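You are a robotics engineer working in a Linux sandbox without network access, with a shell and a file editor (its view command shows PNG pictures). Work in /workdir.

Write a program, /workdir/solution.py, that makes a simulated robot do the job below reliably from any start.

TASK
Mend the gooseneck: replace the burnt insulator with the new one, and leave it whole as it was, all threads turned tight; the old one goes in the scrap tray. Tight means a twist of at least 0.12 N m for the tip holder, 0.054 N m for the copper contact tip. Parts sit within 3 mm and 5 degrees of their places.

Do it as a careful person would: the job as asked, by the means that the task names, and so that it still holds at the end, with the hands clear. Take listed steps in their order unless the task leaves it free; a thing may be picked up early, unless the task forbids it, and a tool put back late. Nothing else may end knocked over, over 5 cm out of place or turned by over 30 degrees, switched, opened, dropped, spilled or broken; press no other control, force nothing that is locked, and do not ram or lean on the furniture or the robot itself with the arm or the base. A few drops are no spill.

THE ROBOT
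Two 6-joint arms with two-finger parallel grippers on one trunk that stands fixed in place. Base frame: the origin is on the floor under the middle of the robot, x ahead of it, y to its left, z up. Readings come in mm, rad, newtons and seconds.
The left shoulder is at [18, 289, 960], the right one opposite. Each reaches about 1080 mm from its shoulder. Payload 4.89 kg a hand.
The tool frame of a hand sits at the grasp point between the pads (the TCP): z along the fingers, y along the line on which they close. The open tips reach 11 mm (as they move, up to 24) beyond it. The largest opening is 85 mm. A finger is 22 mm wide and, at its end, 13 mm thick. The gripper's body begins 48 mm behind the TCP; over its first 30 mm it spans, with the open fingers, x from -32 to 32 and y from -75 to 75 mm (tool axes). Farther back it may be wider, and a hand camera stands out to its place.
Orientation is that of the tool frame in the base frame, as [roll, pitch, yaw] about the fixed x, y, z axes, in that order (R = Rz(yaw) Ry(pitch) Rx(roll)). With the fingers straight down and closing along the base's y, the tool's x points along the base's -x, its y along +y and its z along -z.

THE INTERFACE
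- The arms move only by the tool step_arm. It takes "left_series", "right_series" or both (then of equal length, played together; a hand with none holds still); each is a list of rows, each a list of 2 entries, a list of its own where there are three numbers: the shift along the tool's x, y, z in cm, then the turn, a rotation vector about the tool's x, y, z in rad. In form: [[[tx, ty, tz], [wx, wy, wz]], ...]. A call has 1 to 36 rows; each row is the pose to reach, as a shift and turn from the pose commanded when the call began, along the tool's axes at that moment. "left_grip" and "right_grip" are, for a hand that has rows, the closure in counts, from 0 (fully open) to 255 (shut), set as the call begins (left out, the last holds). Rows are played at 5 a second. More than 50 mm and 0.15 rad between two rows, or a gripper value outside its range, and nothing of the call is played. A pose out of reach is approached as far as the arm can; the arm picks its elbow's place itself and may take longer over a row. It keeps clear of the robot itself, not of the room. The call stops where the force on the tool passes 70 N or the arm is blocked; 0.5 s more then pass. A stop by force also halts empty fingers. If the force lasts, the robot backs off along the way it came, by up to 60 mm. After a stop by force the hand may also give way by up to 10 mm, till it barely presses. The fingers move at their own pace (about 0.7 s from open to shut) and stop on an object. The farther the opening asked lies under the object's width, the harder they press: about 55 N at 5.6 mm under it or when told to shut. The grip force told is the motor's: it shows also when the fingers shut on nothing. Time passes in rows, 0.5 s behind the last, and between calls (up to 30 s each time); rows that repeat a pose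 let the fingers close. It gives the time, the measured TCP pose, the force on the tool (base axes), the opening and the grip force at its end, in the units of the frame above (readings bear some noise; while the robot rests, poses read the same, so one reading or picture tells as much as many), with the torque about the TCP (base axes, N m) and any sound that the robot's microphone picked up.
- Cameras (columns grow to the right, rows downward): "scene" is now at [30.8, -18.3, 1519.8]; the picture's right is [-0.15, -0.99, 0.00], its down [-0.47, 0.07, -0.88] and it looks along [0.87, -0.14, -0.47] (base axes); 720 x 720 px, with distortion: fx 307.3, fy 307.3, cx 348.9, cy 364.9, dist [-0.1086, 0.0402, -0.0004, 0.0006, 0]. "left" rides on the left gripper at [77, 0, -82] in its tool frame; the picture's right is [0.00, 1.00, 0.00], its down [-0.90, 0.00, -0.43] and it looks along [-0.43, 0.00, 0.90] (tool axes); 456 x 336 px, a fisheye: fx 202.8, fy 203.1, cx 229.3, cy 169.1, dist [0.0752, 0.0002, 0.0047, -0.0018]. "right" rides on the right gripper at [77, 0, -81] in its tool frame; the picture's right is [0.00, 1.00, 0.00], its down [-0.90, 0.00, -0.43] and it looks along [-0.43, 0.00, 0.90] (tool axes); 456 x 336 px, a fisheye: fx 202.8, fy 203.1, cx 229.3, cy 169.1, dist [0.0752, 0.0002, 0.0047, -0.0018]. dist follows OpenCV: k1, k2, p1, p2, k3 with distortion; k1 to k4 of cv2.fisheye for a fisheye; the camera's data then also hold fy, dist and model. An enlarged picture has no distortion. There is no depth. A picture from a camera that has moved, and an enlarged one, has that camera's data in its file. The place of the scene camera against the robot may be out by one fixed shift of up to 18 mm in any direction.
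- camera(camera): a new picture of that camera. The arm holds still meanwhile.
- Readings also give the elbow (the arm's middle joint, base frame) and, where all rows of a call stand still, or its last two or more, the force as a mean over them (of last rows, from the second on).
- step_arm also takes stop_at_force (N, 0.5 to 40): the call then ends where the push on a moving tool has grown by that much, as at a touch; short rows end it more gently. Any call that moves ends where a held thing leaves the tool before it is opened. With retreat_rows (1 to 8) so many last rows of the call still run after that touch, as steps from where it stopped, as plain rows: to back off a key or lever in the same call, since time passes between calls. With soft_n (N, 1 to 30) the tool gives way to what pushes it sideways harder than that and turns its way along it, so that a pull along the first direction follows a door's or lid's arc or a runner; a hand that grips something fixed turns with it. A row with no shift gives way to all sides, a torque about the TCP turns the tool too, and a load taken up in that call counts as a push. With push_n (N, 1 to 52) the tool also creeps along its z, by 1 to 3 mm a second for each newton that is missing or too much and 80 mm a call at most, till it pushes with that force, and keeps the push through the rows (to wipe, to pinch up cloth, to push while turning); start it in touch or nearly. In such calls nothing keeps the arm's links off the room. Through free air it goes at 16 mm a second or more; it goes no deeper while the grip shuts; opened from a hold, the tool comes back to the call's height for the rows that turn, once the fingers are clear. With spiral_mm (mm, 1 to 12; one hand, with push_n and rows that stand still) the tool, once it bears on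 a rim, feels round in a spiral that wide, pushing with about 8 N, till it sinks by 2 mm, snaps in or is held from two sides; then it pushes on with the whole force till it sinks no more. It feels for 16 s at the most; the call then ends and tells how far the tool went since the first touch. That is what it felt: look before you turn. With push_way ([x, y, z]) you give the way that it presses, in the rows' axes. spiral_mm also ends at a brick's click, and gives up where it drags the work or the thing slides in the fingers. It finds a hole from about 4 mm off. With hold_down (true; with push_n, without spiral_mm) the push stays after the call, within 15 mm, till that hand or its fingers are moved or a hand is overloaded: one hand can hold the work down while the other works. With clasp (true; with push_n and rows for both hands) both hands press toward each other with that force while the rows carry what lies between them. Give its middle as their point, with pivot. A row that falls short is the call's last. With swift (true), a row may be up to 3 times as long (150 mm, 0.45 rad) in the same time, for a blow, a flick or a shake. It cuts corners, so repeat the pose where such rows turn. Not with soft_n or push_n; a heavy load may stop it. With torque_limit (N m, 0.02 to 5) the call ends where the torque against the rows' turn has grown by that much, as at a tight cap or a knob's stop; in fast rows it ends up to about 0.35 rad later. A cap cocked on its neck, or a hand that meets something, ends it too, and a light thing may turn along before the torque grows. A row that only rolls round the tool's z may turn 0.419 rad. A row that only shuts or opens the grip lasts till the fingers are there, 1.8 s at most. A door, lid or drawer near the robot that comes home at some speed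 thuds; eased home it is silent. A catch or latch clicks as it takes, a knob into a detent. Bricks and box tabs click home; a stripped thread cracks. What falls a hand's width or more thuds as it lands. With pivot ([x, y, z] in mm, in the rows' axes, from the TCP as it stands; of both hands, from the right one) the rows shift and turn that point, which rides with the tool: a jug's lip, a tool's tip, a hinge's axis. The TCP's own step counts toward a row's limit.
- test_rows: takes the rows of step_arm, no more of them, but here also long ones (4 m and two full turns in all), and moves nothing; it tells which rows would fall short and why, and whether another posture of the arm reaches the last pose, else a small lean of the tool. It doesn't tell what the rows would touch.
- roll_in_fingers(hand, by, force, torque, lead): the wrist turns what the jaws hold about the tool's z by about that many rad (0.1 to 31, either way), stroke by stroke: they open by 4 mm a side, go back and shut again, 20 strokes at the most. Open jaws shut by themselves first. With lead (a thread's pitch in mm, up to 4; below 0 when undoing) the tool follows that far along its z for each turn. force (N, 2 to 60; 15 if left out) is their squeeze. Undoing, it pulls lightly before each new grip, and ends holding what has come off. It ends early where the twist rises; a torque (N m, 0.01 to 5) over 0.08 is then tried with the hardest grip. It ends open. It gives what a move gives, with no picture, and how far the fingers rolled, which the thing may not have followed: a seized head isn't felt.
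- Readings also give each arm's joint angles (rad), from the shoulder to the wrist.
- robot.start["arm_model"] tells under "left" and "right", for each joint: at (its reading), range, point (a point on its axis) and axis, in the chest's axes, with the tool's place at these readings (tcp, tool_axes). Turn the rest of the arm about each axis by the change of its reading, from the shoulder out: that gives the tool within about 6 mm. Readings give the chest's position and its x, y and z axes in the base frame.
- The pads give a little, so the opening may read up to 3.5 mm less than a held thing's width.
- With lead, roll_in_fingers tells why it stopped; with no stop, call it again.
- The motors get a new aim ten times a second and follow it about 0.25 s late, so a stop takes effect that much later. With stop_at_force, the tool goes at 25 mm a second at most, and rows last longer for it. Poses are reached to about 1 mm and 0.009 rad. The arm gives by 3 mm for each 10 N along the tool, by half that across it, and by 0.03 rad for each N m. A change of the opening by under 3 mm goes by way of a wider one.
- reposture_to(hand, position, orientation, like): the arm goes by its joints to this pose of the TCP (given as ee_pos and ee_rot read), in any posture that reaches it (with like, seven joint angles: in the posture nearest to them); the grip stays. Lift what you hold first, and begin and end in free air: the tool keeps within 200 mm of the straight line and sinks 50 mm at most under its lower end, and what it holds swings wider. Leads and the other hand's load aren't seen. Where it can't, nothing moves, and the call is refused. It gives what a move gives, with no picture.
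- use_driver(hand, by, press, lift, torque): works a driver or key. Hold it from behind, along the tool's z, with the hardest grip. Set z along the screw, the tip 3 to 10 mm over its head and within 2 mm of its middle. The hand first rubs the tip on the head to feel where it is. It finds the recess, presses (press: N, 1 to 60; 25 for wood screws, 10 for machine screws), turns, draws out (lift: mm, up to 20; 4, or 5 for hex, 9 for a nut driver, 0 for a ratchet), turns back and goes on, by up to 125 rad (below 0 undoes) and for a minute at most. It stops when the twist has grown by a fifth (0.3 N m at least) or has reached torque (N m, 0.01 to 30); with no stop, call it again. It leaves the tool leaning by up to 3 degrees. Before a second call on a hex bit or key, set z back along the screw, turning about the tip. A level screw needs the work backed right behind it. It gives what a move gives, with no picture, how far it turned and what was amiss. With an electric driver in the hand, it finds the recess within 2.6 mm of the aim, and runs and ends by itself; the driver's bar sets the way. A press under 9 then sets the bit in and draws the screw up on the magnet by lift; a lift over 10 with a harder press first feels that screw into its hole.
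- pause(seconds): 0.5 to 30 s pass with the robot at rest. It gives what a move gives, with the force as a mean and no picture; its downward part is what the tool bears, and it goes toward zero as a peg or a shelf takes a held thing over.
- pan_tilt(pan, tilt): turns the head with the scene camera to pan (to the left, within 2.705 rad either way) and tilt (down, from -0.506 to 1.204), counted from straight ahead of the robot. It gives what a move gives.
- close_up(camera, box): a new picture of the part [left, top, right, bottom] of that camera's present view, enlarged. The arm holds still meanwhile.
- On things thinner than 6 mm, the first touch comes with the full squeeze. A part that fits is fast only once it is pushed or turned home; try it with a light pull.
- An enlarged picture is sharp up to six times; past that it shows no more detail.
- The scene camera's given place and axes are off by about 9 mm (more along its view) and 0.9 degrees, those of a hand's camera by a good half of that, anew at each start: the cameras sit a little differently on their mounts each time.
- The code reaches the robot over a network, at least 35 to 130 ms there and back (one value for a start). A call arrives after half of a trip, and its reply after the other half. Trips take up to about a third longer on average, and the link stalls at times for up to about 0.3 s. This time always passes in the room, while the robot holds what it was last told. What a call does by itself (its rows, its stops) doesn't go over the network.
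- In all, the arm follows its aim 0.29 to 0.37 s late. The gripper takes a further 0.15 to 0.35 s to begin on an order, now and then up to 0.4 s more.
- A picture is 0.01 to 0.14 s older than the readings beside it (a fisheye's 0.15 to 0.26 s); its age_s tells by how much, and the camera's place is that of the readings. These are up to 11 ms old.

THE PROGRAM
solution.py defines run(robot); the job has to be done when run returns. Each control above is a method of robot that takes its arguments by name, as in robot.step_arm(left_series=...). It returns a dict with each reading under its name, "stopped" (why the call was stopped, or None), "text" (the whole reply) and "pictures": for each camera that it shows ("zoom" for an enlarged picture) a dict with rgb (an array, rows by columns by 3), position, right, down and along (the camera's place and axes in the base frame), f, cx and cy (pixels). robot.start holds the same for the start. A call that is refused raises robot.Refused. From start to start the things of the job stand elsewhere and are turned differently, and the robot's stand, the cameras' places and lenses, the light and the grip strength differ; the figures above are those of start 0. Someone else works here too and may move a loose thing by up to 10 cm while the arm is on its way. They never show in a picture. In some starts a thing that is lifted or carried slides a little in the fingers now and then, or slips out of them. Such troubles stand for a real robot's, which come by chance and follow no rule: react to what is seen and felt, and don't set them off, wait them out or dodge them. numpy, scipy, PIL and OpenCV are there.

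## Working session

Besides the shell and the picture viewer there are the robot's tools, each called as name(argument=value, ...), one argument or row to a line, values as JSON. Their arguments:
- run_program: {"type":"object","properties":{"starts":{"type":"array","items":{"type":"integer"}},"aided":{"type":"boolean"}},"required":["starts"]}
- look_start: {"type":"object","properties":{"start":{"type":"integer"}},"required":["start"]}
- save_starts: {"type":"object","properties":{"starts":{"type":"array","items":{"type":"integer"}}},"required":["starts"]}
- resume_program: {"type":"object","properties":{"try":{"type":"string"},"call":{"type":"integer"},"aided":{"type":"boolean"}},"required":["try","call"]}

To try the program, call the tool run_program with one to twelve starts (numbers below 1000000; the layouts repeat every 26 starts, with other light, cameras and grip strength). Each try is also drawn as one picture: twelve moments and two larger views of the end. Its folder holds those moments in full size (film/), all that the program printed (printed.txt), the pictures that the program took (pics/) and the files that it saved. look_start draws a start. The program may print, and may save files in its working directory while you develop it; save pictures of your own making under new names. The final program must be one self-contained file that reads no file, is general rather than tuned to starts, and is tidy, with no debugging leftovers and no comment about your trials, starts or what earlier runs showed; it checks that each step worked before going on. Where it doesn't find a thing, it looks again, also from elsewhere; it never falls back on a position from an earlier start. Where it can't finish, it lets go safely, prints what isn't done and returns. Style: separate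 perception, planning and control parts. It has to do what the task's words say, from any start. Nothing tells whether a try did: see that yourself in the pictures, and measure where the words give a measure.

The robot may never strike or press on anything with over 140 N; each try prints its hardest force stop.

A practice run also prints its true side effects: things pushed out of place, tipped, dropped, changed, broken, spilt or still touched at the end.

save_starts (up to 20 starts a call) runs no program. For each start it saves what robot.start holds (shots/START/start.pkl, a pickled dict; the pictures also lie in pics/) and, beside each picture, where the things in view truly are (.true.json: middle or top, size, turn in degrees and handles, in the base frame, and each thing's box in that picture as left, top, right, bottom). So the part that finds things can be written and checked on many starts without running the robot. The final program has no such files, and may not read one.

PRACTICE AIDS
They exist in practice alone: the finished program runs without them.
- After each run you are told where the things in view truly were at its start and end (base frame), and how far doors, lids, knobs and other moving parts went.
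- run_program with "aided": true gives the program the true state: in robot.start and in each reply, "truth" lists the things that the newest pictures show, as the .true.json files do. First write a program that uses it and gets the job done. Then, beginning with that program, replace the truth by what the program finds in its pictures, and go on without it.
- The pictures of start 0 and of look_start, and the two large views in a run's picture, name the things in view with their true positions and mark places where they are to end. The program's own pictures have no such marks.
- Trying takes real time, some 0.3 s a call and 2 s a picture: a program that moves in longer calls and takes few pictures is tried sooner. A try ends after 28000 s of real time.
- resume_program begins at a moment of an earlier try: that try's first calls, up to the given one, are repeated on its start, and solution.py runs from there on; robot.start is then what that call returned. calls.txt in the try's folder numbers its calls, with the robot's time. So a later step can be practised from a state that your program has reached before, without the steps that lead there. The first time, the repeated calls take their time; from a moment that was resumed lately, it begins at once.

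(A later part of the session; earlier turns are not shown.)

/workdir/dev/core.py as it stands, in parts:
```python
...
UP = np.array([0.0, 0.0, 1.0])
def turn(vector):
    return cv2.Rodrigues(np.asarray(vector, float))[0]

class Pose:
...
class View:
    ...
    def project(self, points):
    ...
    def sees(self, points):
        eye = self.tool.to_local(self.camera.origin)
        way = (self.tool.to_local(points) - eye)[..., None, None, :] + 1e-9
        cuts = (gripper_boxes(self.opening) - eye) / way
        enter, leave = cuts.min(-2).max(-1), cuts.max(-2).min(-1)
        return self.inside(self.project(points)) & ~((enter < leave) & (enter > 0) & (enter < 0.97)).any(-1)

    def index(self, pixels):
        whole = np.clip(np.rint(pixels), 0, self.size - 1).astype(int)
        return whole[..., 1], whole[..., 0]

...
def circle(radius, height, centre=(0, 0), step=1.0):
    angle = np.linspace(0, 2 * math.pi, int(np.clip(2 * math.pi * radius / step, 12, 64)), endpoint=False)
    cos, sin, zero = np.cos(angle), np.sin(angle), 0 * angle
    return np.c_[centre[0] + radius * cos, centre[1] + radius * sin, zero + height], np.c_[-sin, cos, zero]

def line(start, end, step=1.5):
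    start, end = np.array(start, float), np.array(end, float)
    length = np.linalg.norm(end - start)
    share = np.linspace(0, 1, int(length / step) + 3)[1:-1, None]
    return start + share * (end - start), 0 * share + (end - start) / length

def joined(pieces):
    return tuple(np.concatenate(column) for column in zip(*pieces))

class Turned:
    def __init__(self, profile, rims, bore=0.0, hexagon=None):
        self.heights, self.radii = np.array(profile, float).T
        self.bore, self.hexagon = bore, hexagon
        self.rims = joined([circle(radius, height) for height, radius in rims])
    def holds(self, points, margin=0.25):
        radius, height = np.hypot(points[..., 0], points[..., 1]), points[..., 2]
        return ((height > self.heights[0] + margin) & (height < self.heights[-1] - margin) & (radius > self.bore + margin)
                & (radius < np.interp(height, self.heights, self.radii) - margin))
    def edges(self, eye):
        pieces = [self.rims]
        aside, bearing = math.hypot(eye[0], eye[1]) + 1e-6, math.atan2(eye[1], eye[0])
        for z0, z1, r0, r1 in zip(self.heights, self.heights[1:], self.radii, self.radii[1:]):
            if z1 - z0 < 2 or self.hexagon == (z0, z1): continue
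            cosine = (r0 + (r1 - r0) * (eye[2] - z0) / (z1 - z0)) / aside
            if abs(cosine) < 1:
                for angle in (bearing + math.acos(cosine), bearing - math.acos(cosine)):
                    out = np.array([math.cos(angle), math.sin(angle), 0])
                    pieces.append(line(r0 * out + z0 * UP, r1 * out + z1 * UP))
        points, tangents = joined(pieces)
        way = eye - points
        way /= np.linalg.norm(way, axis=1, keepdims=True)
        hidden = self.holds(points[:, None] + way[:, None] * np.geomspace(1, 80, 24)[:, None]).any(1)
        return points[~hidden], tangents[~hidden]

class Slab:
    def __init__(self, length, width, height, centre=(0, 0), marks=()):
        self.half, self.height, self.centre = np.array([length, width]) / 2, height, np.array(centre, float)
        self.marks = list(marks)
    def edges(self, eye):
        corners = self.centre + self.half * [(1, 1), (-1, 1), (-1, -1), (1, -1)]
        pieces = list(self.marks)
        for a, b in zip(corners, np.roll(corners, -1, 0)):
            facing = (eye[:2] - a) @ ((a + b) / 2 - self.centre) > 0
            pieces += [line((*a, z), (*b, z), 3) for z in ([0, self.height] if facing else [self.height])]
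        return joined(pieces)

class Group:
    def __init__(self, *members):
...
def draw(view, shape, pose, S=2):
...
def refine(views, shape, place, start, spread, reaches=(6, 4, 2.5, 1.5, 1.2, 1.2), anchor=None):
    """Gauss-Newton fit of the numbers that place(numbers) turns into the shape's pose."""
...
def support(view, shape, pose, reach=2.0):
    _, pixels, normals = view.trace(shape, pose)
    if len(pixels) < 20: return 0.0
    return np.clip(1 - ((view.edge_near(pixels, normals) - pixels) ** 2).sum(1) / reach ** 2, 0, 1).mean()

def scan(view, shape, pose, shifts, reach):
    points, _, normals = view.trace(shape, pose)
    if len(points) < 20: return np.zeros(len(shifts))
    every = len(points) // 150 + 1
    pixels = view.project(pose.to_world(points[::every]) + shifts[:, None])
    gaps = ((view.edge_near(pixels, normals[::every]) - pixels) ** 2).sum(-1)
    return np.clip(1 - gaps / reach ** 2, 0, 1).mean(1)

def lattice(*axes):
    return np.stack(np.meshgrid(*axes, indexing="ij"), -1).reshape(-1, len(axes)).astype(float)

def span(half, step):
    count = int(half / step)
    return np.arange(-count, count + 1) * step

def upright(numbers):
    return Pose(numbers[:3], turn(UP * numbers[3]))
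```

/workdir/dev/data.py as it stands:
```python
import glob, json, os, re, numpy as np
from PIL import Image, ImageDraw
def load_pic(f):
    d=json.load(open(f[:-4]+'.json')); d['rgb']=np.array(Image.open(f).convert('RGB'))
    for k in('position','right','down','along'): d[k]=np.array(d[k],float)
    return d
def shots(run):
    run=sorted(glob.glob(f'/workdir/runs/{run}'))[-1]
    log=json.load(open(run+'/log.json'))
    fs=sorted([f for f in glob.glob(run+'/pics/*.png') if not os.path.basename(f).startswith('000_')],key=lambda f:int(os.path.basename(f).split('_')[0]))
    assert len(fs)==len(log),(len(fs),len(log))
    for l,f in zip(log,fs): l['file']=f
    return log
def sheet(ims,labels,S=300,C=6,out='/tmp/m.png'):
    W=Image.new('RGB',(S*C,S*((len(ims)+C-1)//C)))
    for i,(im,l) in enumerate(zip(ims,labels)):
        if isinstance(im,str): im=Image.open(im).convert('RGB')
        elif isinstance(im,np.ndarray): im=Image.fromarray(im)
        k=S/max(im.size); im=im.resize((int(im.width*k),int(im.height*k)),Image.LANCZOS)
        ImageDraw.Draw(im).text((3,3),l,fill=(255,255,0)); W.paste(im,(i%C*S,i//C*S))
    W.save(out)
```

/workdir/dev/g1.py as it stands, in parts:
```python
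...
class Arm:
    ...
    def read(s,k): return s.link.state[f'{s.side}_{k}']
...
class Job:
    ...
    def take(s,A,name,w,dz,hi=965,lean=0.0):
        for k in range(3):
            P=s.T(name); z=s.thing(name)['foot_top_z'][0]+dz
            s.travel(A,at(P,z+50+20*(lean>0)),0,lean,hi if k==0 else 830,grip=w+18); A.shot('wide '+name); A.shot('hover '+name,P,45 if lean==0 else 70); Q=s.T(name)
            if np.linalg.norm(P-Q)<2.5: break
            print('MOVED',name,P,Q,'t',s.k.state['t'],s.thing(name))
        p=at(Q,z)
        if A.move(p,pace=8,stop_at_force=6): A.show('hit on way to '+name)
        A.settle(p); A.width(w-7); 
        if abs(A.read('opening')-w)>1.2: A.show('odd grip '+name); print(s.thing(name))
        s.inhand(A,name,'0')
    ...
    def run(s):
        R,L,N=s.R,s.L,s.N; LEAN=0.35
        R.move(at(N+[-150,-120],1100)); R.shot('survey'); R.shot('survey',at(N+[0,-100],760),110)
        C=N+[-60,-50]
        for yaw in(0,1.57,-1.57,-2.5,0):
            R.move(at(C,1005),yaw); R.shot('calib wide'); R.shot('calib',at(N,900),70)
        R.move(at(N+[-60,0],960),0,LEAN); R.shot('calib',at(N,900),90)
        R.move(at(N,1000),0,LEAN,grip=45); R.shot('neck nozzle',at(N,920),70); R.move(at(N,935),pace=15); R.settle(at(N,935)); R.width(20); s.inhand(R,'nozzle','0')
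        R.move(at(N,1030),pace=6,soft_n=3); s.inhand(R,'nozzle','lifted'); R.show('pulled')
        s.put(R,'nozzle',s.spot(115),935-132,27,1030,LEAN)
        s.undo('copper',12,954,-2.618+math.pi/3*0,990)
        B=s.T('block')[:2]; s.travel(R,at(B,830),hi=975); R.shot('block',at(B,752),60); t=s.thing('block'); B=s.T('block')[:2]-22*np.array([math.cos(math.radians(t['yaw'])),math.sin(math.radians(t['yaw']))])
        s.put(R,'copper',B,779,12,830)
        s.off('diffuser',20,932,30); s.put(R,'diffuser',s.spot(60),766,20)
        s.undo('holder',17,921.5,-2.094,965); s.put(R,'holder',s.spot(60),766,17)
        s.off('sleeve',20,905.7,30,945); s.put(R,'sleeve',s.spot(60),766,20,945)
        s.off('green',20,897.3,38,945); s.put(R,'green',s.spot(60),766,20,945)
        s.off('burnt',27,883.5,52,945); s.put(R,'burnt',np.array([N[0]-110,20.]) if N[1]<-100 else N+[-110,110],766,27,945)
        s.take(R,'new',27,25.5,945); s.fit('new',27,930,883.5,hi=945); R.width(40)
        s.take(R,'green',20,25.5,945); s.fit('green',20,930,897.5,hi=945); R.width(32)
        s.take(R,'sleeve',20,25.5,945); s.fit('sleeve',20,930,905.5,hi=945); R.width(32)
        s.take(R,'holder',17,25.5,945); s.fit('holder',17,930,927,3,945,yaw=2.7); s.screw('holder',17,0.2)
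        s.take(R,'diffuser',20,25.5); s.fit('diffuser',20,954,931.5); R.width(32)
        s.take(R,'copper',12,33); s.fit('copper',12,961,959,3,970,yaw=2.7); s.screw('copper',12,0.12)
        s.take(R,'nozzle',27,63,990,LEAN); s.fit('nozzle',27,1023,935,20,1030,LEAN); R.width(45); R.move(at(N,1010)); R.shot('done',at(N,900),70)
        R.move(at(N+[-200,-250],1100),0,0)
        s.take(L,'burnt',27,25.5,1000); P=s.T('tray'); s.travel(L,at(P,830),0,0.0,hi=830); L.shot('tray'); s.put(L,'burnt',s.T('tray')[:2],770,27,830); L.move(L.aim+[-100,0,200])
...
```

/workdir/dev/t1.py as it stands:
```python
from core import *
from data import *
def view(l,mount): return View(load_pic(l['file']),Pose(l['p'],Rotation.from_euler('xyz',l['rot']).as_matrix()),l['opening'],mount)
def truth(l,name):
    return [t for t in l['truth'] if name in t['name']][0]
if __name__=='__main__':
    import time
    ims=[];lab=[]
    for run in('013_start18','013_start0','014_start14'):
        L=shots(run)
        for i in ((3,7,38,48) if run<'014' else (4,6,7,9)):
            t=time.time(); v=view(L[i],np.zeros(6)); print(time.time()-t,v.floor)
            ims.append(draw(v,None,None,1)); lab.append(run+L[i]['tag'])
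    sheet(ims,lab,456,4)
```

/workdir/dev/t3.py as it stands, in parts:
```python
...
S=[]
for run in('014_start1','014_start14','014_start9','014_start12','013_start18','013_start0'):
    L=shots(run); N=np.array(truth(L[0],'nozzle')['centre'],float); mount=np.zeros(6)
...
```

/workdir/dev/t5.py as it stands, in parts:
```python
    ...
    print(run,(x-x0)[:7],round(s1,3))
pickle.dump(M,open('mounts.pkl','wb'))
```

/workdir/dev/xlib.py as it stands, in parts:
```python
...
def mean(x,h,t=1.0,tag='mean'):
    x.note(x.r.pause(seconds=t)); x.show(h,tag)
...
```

View /tmp/m.png

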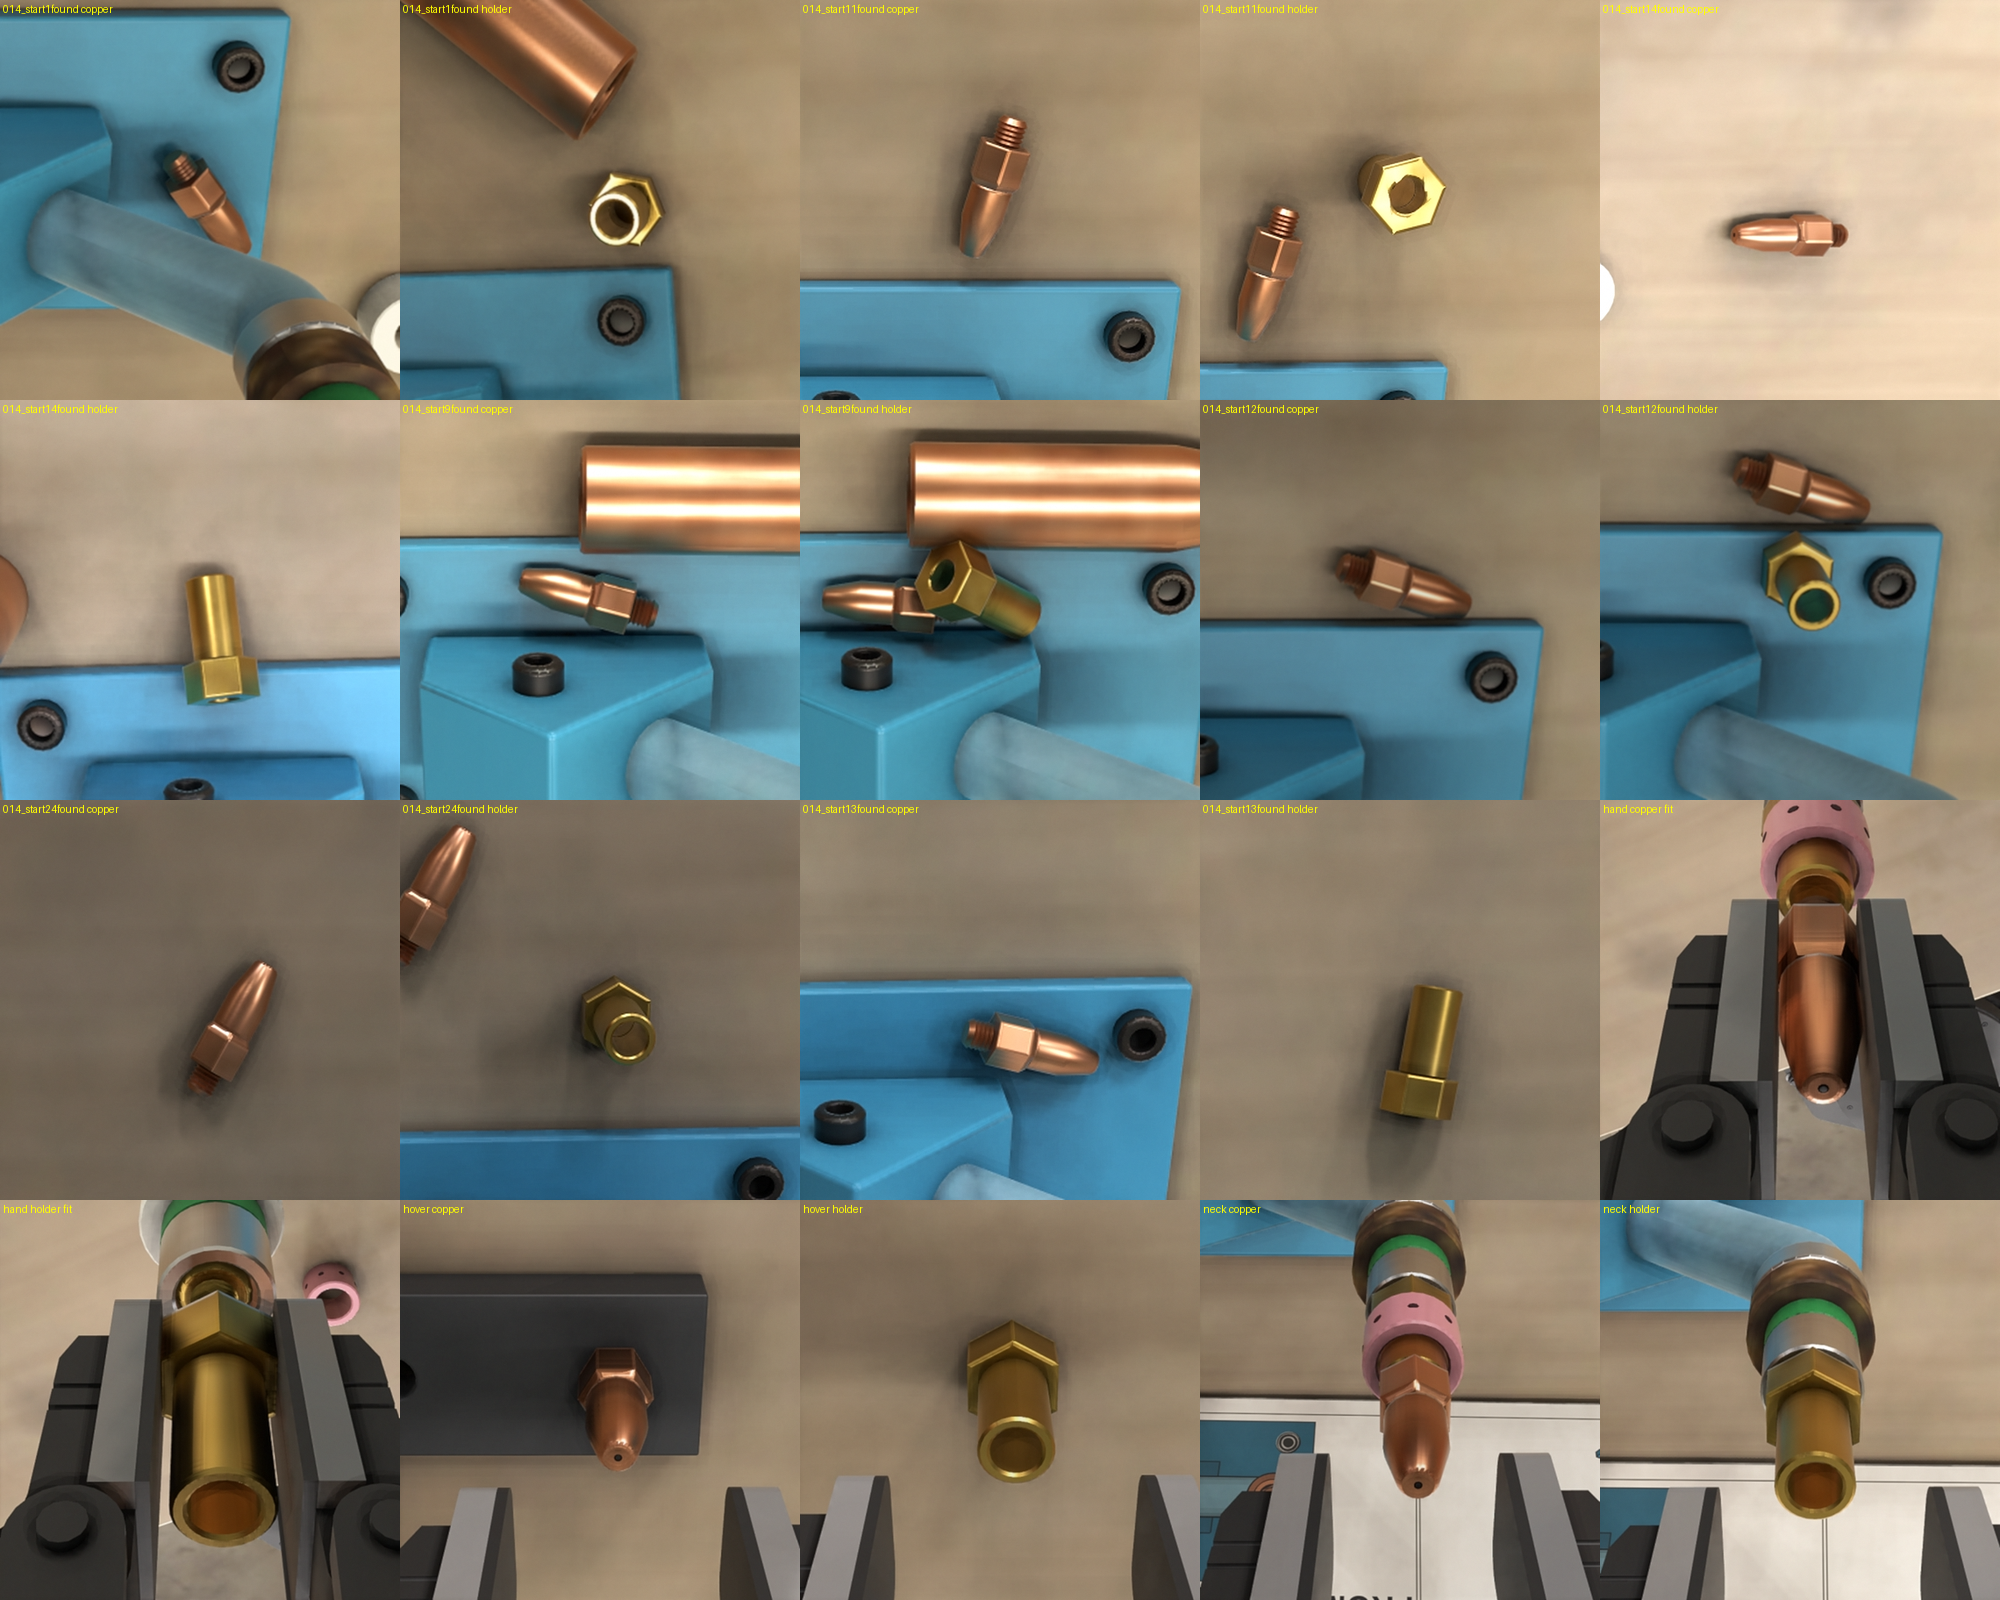

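```bash
cd /workdir/dev; python - <<'E'
s=open('core.py').read()
a=s.index("class Turned"); b=s.index("class Slab")
s=s[:a]+'''class Turned:
    def __init__(self, profile, rims, bore=0.0, hexagon=None):
        self.heights, self.radii = np.array(profile, float).T
        self.bore, self.hexagon = bore, hexagon
        self.length = self.heights[-1]
        pieces = [circle(radius, height) for height, radius in rims]
        if hexagon:
            low, high, across = hexagon
            corners = [turn(UP * k * math.pi / 3) @ (across / math.sqrt(3), 0, 0) for k in range(7)]
            for a, b in zip(corners, corners[1:]):
                pieces += [line(a + z * UP, b + z * UP) for z in (low, high)] + [line(a + low * UP, a + high * UP)]
        self.fixed = joined(pieces)
    def holds(self, points, margin=0.25):
        x, y, z = np.moveaxis(points, -1, 0)
        radius = np.hypot(x, y)
        solid = (z > margin) & (z < self.length - margin) & (radius < np.interp(z, self.heights, self.radii) - margin)
        if self.hexagon:
            low, high, across = self.hexagon
            reach = np.maximum(abs(y), abs(y) / 2 + abs(x) * math.sqrt(0.75))
            solid |= (z > low + margin) & (z < high - margin) & (reach < across / 2 - margin)
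        return solid & (radius > self.bore + margin)
    def edges(self, eye):
        pieces = [self.fixed]
        aside, bearing = math.hypot(eye[0], eye[1]) + 1e-6, math.atan2(eye[1], eye[0])
        for z0, z1, r0, r1 in zip(self.heights, self.heights[1:], self.radii, self.radii[1:]):
            if z1 - z0 < 2 or self.hexagon and self.hexagon[:2] == (z0, z1): continue
            cosine = (r0 + (r1 - r0) * (eye[2] - z0) / (z1 - z0)) / aside
            if abs(cosine) < 1:
                for angle in (bearing + math.acos(cosine), bearing - math.acos(cosine)):
                    out = np.array([math.cos(angle), math.sin(angle), 0])
                    pieces.append(line(r0 * out + z0 * UP, r1 * out + z1 * UP))
        points, tangents = joined(pieces)
        way = eye - points
        way /= np.linalg.norm(way, axis=1, keepdims=True)
        hidden = self.holds(points[:, None] + way[:, None] * np.geomspace(0.7, 60, 24)[:, None]).any(1)
        return points[~hidden], tangents[~hidden]

'''+s[b:]
open('core.py','w').write(s)
E
grep -h -E "break|screwed" ../runs/013_start{18,0,2}/printed.txt; python - <<'E'
import sys; sys.path.insert(0,'/workdir/dev')
from data import *
for r in ('013_start18','013_start0','013_start2','014_start1'):
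  print([(l['tag'],l['opening']) for l in shots(r) if l['tag'].startswith('hand') and l['tag'].endswith('0')])
E
cat > t6.py <<'E'
from t1 import *
import pickle,sys,glob
np.set_printoptions(precision=2,suppress=True,linewidth=160)
M=pickle.load(open('mounts.pkl','rb'))
def ring(d): return Turned([(0,d['r']),(d['h'],d['r'])],[(z,r) for z in(0,d['h']) for r in(d['r'],d['b'])],d['b'])
def holder(d): return Turned([(0,d['r']),(d['hh'],d['r']),(d['h'],d['r'])],[(0,4),(d['hh'],d['r']),(d['h'],d['r']),(d['h'],d['b'])],d['b'],(0,d['hh'],d['af']))
def tip(d): return Turned([(0,d['rt']),(7,d['rt']),(7,d['r']),(d['hh'],d['r']),(d['zc'],d['r']),(d['zm'],d['rm']),(d['h'],d['re'])],[(0,d['rt']),(d['hh'],d['r']),(d['h'],d['re']),(d['h'],d['b'])],0,(7,d['hh'],d['af']))
P={'green':(ring,dict(r=10,b=7,h=8)),'sleeve':(ring,dict(r=10,b=7,h=16)),'diffuser':(ring,dict(r=10,b=7,h=14)),'new':(ring,dict(r=13.5,b=7,h=14)),'burnt':(ring,dict(r=13.5,b=7,h=14)),
 'holder':(holder,dict(r=6.3,b=4.5,h=32,hh=10,af=17)),'copper':(tip,dict(rt=3.7,r=5.5,hh=17,zc=25,zm=31,rm=4.6,h=37,re=2.5,b=.7,af=11))}
def tilted(pose0):
    return lambda x: pose0@Pose(x[:3],turn([x[3],x[4],0])@turn(UP*x[5]))
if __name__=='__main__':
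  ims=[]
  for name,(make,D) in P.items():
    S=[]
    for run in ('013_start18','013_start0','013_start3','013_start20','013_start7'):
        for l in shots(run):
            if l['tag'] in(f'hover {name}',f'hand {name} put',f'hand {name} fit') and l['side']=='right':
                t=truth(l,name); v=view(l,M[run]); F=make(D); p=np.r_[t['centre'][:2],t['foot_top_z'][0]]
                sh=lattice(span(2,.4),span(2,.4),span(1,1))
                c=[(scan(v,F,upright([*p,a]),sh,3),a) for a in (np.arange(12)*math.pi/36 if F.hexagon else [0])]
                sc,a=max(c,key=lambda c:c[0].max()); S.append(dict(v=v,pl=tilted(upright([*(p+sh[sc.argmax()]),a])),x=np.zeros(6),tag=l['tag']))
    def total(reach):
        F=make(D); return np.mean([support(s['v'],F,s['pl'](s['x']),reach) for s in S])
    for reach,st in [(5,.4),(4,.2),(3,.1),(3,.1),(2,.05),(2,.05)]:
        for s in S: s['x']=refine([s['v']],make(D),s['pl'],s['x'],[1,1,.1,.001,.001,.1],[reach]*2+[reach/2]*2,np.zeros(6))
        best=total(reach)
        for k in D:
            if k=='h': continue
            for sg in(1,-1):
                while True:
                    step=st*(3 if k[0]=='z' else 1)
                    D[k]+=sg*step; t=total(reach)
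                    if t>best: best=t
                    else: D[k]-=sg*step; break
    print(name,round(best,2),{k:round(v,2) for k,v in D.items()},flush=True)
    for s in [[s for s in S if 'hover' in s['tag']][0],[s for s in S if 'hand' in s['tag']][0]] if name!='burnt' else S[:1]: ims.append(draw(s['v'],make(D),s['pl'](s['x']))[100:-100,100:-100])
  sheet(ims,['']*20,490,4)
E
time python t6.py
```

```text
break copper -0.088 12.3
break holder -0.032 16.6
screwed holder total 25.5 [-0.08, 0.14, 0.15, 0.16, 0.18] open 17.8 [840.0, -190.0, 912.0] -84.0 t 484.2
screwed copper total 25.5 [0.13, 0.21, 0.21, 0.2, 0.18] open 14.1 [840.0, -190.0, 940.0] -44.0 t 614.4
break copper -0.073 12.3
break holder -0.023 16.8
screwed holder total 25.8 [-0.02, 0.08, 0.17, 0.19, 0.2] open 17.7 [890.0, -140.0, 912.0] -100.0 t 473.4
screwed copper total 25.5 [0.13, 0.24, 0.22, 0.19, 0.2] open 14.3 [890.0, -140.0, 940.0] -45.0 t 612.2
break copper -0.085 12.3
break holder -0.0 16.9
[('hand nozzle 0', 27.4), ('hand copper 0', 12.2), ('hand diffuser 0', 20.1), ('hand holder 0', 16.9), ('hand sleeve 0', 20.0), ('hand green 0', 20.2), ('hand burnt 0', 28.1), ('hand new 0', 28.1), ('hand green 0', 20.0), ('hand sleeve 0', 19.8), ('hand holder 0', 17.0), ('hand diffuser 0', 20.3), ('hand copper 0', 12.2), ('hand nozzle 0', 27.2), ('hand burnt 0', 27.9)]
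[('hand nozzle 0', 27.4), ('hand copper 0', 12.4), ('hand diffuser 0', 20.1), ('hand holder 0', 17.0), ('hand sleeve 0', 20.0), ('hand green 0', 19.9), ('hand burnt 0', 27.9), ('hand new 0', 28.0), ('hand green 0', 19.9), ('hand sleeve 0', 19.9), ('hand holder 0', 16.6), ('hand diffuser 0', 19.9), ('hand copper 0', 12.4), ('hand nozzle 0', 27.2), ('hand burnt 0', 28.0)]
[('hand nozzle 0', 27.3), ('hand copper 0', 12.4), ('hand diffuser 0', 19.9), ('hand holder 0', 16.6), ('hand sleeve 0', 20.1), ('hand green 0', 20.1), ('hand burnt 0', 28.2), ('hand new 0', 27.5), ('hand green 0', 19.8)]
[('hand copper 0', 12.6), ('hand copper 0', 14.4), ('hand diffuser 0', 19.8), ('hand holder 0', 17.0), ('hand sleeve 0', 30.9)]
green 0.58 {'r': 9.7, 'b': 7.25, 'h': 8}
sleeve 0.52 {'r': 9.9, 'b': 6.9, 'h': 16}
diffuser 0.54 {'r': 9.75, 'b': 7.15, 'h': 14}
new 0.53 {'r': 13.7, 'b': 6.75, 'h': 14}
burnt 0.58 {'r': 13.5, 'b': 7.2, 'h': 14}
holder 0.64 {'r': 6.4, 'b': 4.4, 'h': 32, 'hh': 10.4, 'af': 16.55}
copper 0.44 {'rt': 3.8, 'r': 5.5, 'hh': 16.85, 'zc': 26.2, 'zm': 32.8, 'rm': 4.4, 'h': 37, 're': 2.55, 'b': 0.6, 'af': 11.5}
real	1m1.236s
user	1m0.208s
sys	0m1.433s
```

View /tmp/m.png

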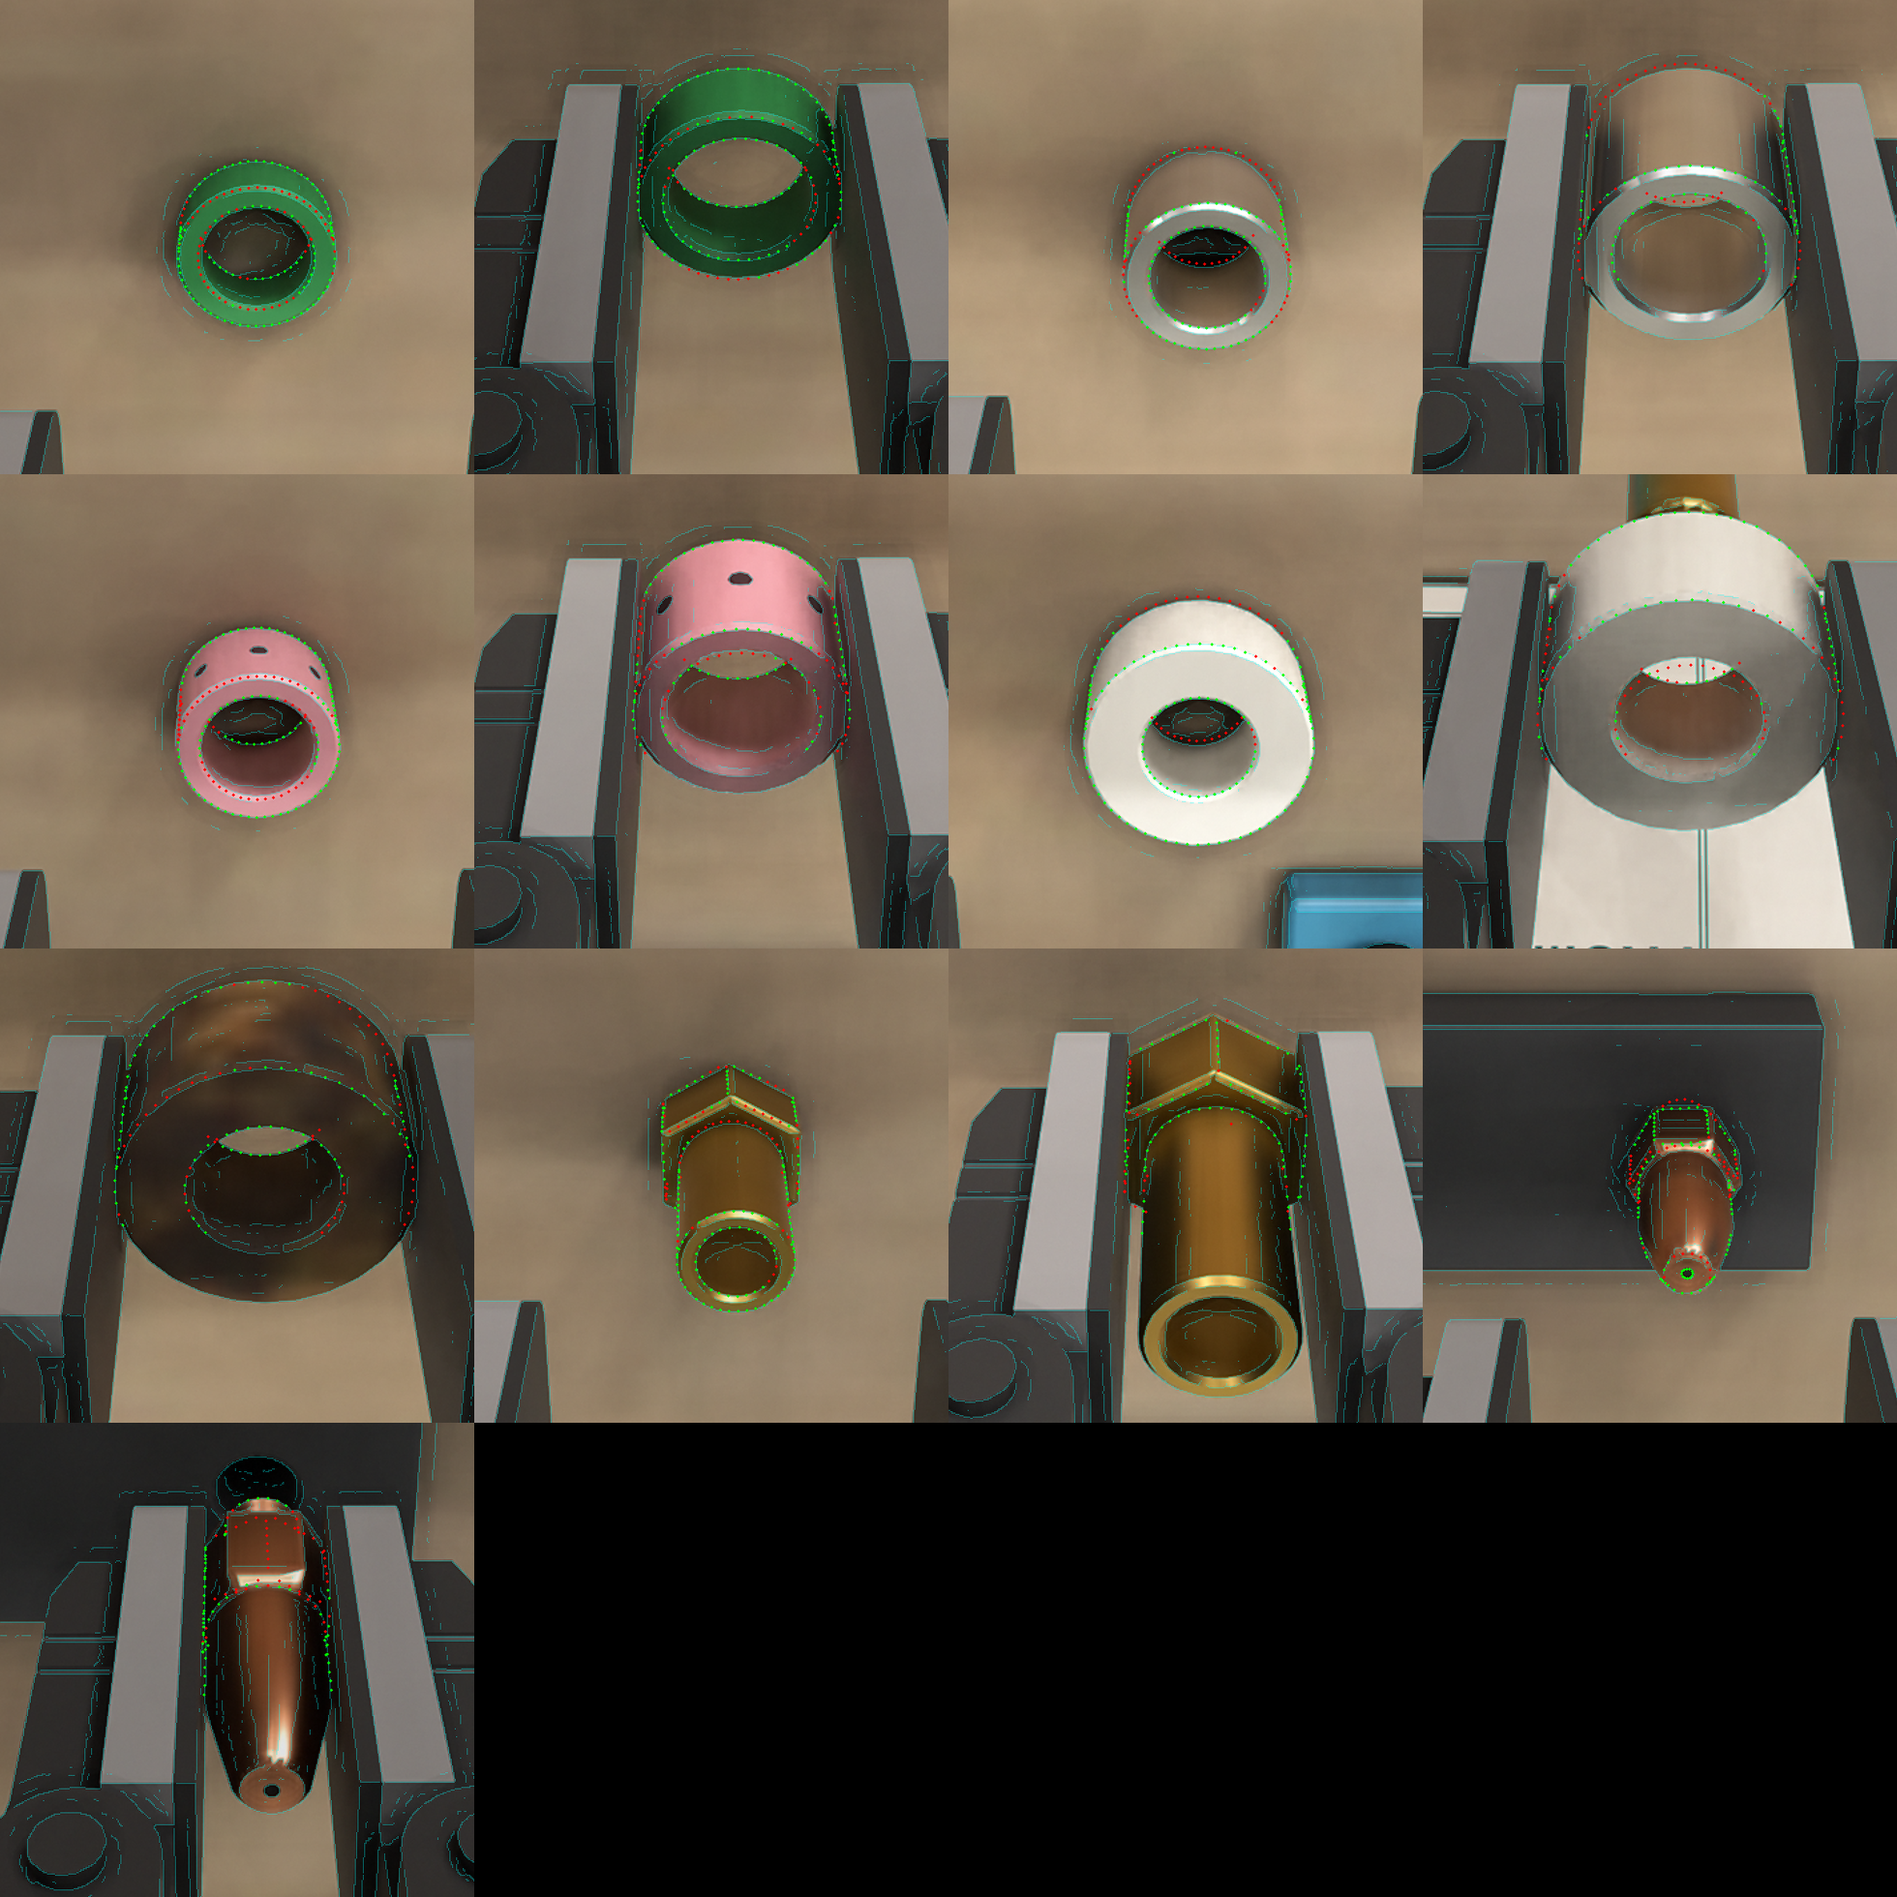

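```bash
cd /workdir/dev; python - <<'E'
import pickle,numpy as np,glob
np.set_printoptions(precision=2,suppress=True,linewidth=170)
for s in list(range(0,28,2))+[35]:
    d=pickle.load(open(f'/workdir/shots/{s}/start.pkl','rb'))
    print(s,d['left_ee_pos'],d['left_ee_rot'],d['right_ee_pos'],d['right_ee_rot'],d['chest position'],d['chest axes'][0],d['pictures']['right']['f'],d['pictures']['right']['rgb'].shape)
print(d.keys()); print(d['arm_model']); print({k:v for k,v in d['pictures']['right'].items() if k!='rgb'})
E
cat > t7.py <<'E'
from t1 import *
import pickle,core
M=pickle.load(open('mounts.pkl','rb'))
def boxes(opening):
    half = opening / 2
    B = [((-32, -75, -78), (32, 75, -48))]
    for near, far, depth, back, tip in ((half, half+13, 11, -14, 24), (half, half+24, 14, -30, -4),(half*0.5, min(half+45, 75), 20, -48, -26)):
        B += [((-depth, near, back), (depth, far, tip)), ((-depth, -far, back), (depth, -near, tip))]
    return np.array(B, float)
core.gripper_boxes=boxes
ims=[];lab=[]
for run in ('014_start1','014_start14','014_start9','014_start24','013_start0','013_start21'):
    L=shots(run); N=np.array(truth(L[0],'nozzle')['centre'],float)
    for l in [l for l in L if l['tag'] in('survey','calib wide') and 'zoom' not in l['file']][:3]:
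        v=view(l,M[run]); G=lattice(span(400,3),span(550,3),[0])*[-1,-1,0]+[N[0],N[1],740]
        c=v.rgb[v.index(v.project(G))]*v.sees(G)[:,None]; ims.append(np.uint8(c.reshape(len(span(400,3)),-1,3))); lab.append(run)
sheet(ims,lab,480,4)
E
python t7.py
```

```text
0 [547.2, 122.0, 1139.4] [-3.141, 0.0, -3.142] [499.0, -254.9, 1183.6] [3.141, 0.0, 3.142] [0.0, 0.1, 960.0] [1.0, -0.0004, 0.0] 202.8 (336, 456, 3)
2 [532.1, 176.0, 1170.0] [-3.141, 0.0, 3.142] [488.0, -274.9, 1215.7] [3.141, 0.001, 3.14] [-0.2, 0.1, 960.2] [1.0, -0.0004, 0.0] 202.8 (336, 456, 3)
4 [519.6, 210.3, 1182.1] [3.141, 0.0, -3.141] [603.8, -311.9, 1136.1] [-3.141, 0.0, -3.142] [0.1, 0.2, 959.8] [1.0, 0.0, 0.0] 202.8 (336, 456, 3)
6 [383.7, 58.7, 1204.0] [3.141, 0.0, -3.141] [491.7, -375.7, 1206.2] [-3.138, 0.002, 3.141] [0.0, -0.1, 960.0] [1.0, -0.0004, 0.0] 202.8 (336, 456, 3)
8 [523.7, 199.8, 1163.0] [3.142, 0.0, 3.142] [455.9, -326.0, 1245.0] [3.141, 0.0, -3.142] [-0.1, 0.1, 959.9] [1.0, 0.0, 0.0] 202.8 (336, 456, 3)
10 [380.9, 72.0, 1213.2] [3.141, 0.0, 3.142] [498.6, -256.0, 1240.2] [-3.141, 0.0, 3.141] [0.2, -0.1, 959.9] [1.0, -0.0004, 0.0] 202.8 (336, 456, 3)
12 [522.8, 202.1, 1190.3] [-3.142, 0.0, 3.141] [547.4, -328.7, 1204.6] [3.141, 0.0, 3.141] [-0.0, -0.2, 960.0] [1.0, 0.0, 0.0] 202.8 (336, 456, 3)
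14 [443.9, 166.7, 1227.7] [-3.142, 0.0, -3.141] [511.3, -229.7, 1150.6] [-3.141, 0.0, -3.142] [0.0, -0.1, 960.0] [1.0, -0.0004, 0.0] 202.8 (336, 456, 3)
16 [443.7, 166.2, 1242.5] [3.141, 0.0, -3.141] [435.3, -188.4, 1243.7] [-3.141, 0.0, 3.141] [0.0, 0.1, 959.8] [1.0, -0.0004, 0.0] 202.8 (336, 456, 3)
18 [374.8, 100.6, 1235.2] [3.141, 0.0, 3.142] [556.7, -417.1, 1176.3] [3.141, 0.0, 3.141] [0.1, -0.2, 959.9] [1.0, 0.0, 0.0] 202.8 (336, 456, 3)
20 [469.3, 67.2, 1171.1] [-3.141, 0.0, 3.141] [549.5, -328.5, 1151.6] [-3.141, 0.0, -3.142] [0.1, 0.1, 959.9] [1.0, 0.0, 0.0] 202.8 (336, 456, 3)
22 [451.0, 146.4, 1195.0] [3.142, 0.0, 3.141] [437.6, -183.5, 1238.8] [3.141, 0.002, -3.141] [0.0, 0.1, 959.8] [1.0, 0.0, 0.0] 202.8 (336, 456, 3)
24 [448.6, 153.6, 1234.2] [3.141, 0.0, 3.142] [444.9, -164.4, 1243.8] [-3.142, 0.0, -3.142] [-0.0, 0.1, 960.0] [1.0, -0.0004, 0.0] 202.8 (336, 456, 3)
26 [518.9, 211.9, 1199.0] [-3.141, 0.0, 3.141] [567.4, -260.7, 1181.0] [-3.141, 0.0, -3.142] [-0.0, -0.2, 960.1] [1.0, -0.0004, 0.0] 202.8 (336, 456, 3)
35 [379.3, 82.4, 1219.5] [3.142, 0.0, -3.141] [504.8, -243.4, 1233.1] [3.141, 0.0, 3.141] [-0.0, -0.1, 959.9] [1.0, -0.0004, 0.0] 202.8 (336, 456, 3)
dict_keys(['stopped', 'text', 't', 'left_ee_pos', 'left_ee_rot', 'left_force', 'left_torque', 'left_opening', 'left_gripper_force', 'left_joint angles', 'left_elbow', 'right_ee_pos', 'right_ee_rot', 'right_force', 'right_torque', 'right_opening', 'right_gripper_force', 'right_joint angles', 'right_elbow', 'chest position', 'chest axes', 'head pan, tilt', 'pictures', 'arm_model'])
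{'left': {'at': [0.52046, -0.09285, 0.0, 1.46241, 1.36991, 1.57062, 0.52011], 'range': [[-2.96706, 2.96706], [-1.65806, 1.95477], [0.0, 0.0], [0.03491, 2.86234], [-1.15192, 4.76475], [-2.96706, 2.96706], [-3.05433, 3.05433]], 'point': [[60.0, 420.0, 0.0], [-8.6, 300.3, 0.0], [-8.6, 300.3, 0.0], [22.3, 433.5, 423.2], [355.6, 242.5, 501.5], [292.4, 132.3, 501.5], [379.2, 82.6, 401.6]], 'axis': [[0.0, 0.0, -1.0], [0.4973, 0.8676, 0.0], [0.0, 0.0, 0.0], [0.4973, 0.8676, 0.0], [-0.4973, -0.8676, 0.0], [0.8676, -0.4973, 0.0003], [-0.0002, 0.0003, 1.0]], 'slides': [False, False, False, False, False, False, False], 'tcp': [379.2, 82.5, 259.5], 'tool_axes': [[-1.0, 0.0004, -0.0002], [0.0004, 1.0, -0.0003], [0.0002, -0.0003, -1.0]]}, 'right': {'at': [0.09477, -0.05114, 0.0, 1.38876, 1.33797, 1.5708, 0.09512], 'range': [[-2.96706, 2.96706], [-1.65806, 1.95477], [0.0, 0.0], [0.03491, 2.86234], [-1.15192, 4.76475], [-2.96706, 2.96706], [-3.05433, 3.05433]], 'point': [[60.0, -420.0, 0.0], [46.9, -282.6, 0.0], [46.9, -282.6, 0.0], [37.7, -415.1, 424.4], [417.4, -379.0, 515.0], [405.4, -252.6, 515.0], [504.9, -243.1, 415.1]], 'axis': [[0.0, 0.0, 1.0], [-0.0946, 0.9955, 0.0], [0.0, 0.0, 0.0], [-0.0946, 0.9955, 0.0], [0.0946, -0.9955, 0.0], [-0.9955, -0.0946, -0.0003], [0.0003, 0.0, -1.0]], 'slides': [False, False, False, False, False, False, False], 'tcp': [505.0, -243.1, 273.0], 'tool_axes': [[-1.0, 0.0004, -0.0003], [0.0004, 1.0, 0.0], [0.0003, 0.0, -1.0]]}}
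{'position': array([ 427.9, -243. , 1314.1]), 'right': array([0., 1., 0.]), 'down': array([ 0.9 , -0.  ,  0.43]), 'along': array([ 0.43, -0.  , -0.9 ]), 'f': 202.8, 'cx': 229.3, 'cy': 169.1, 'fy': 203.1, 'dist': array([ 0.08,  0.  ,  0.  , -0.  ]), 'model': 'fisheye', 'age_s': 0.216}
```

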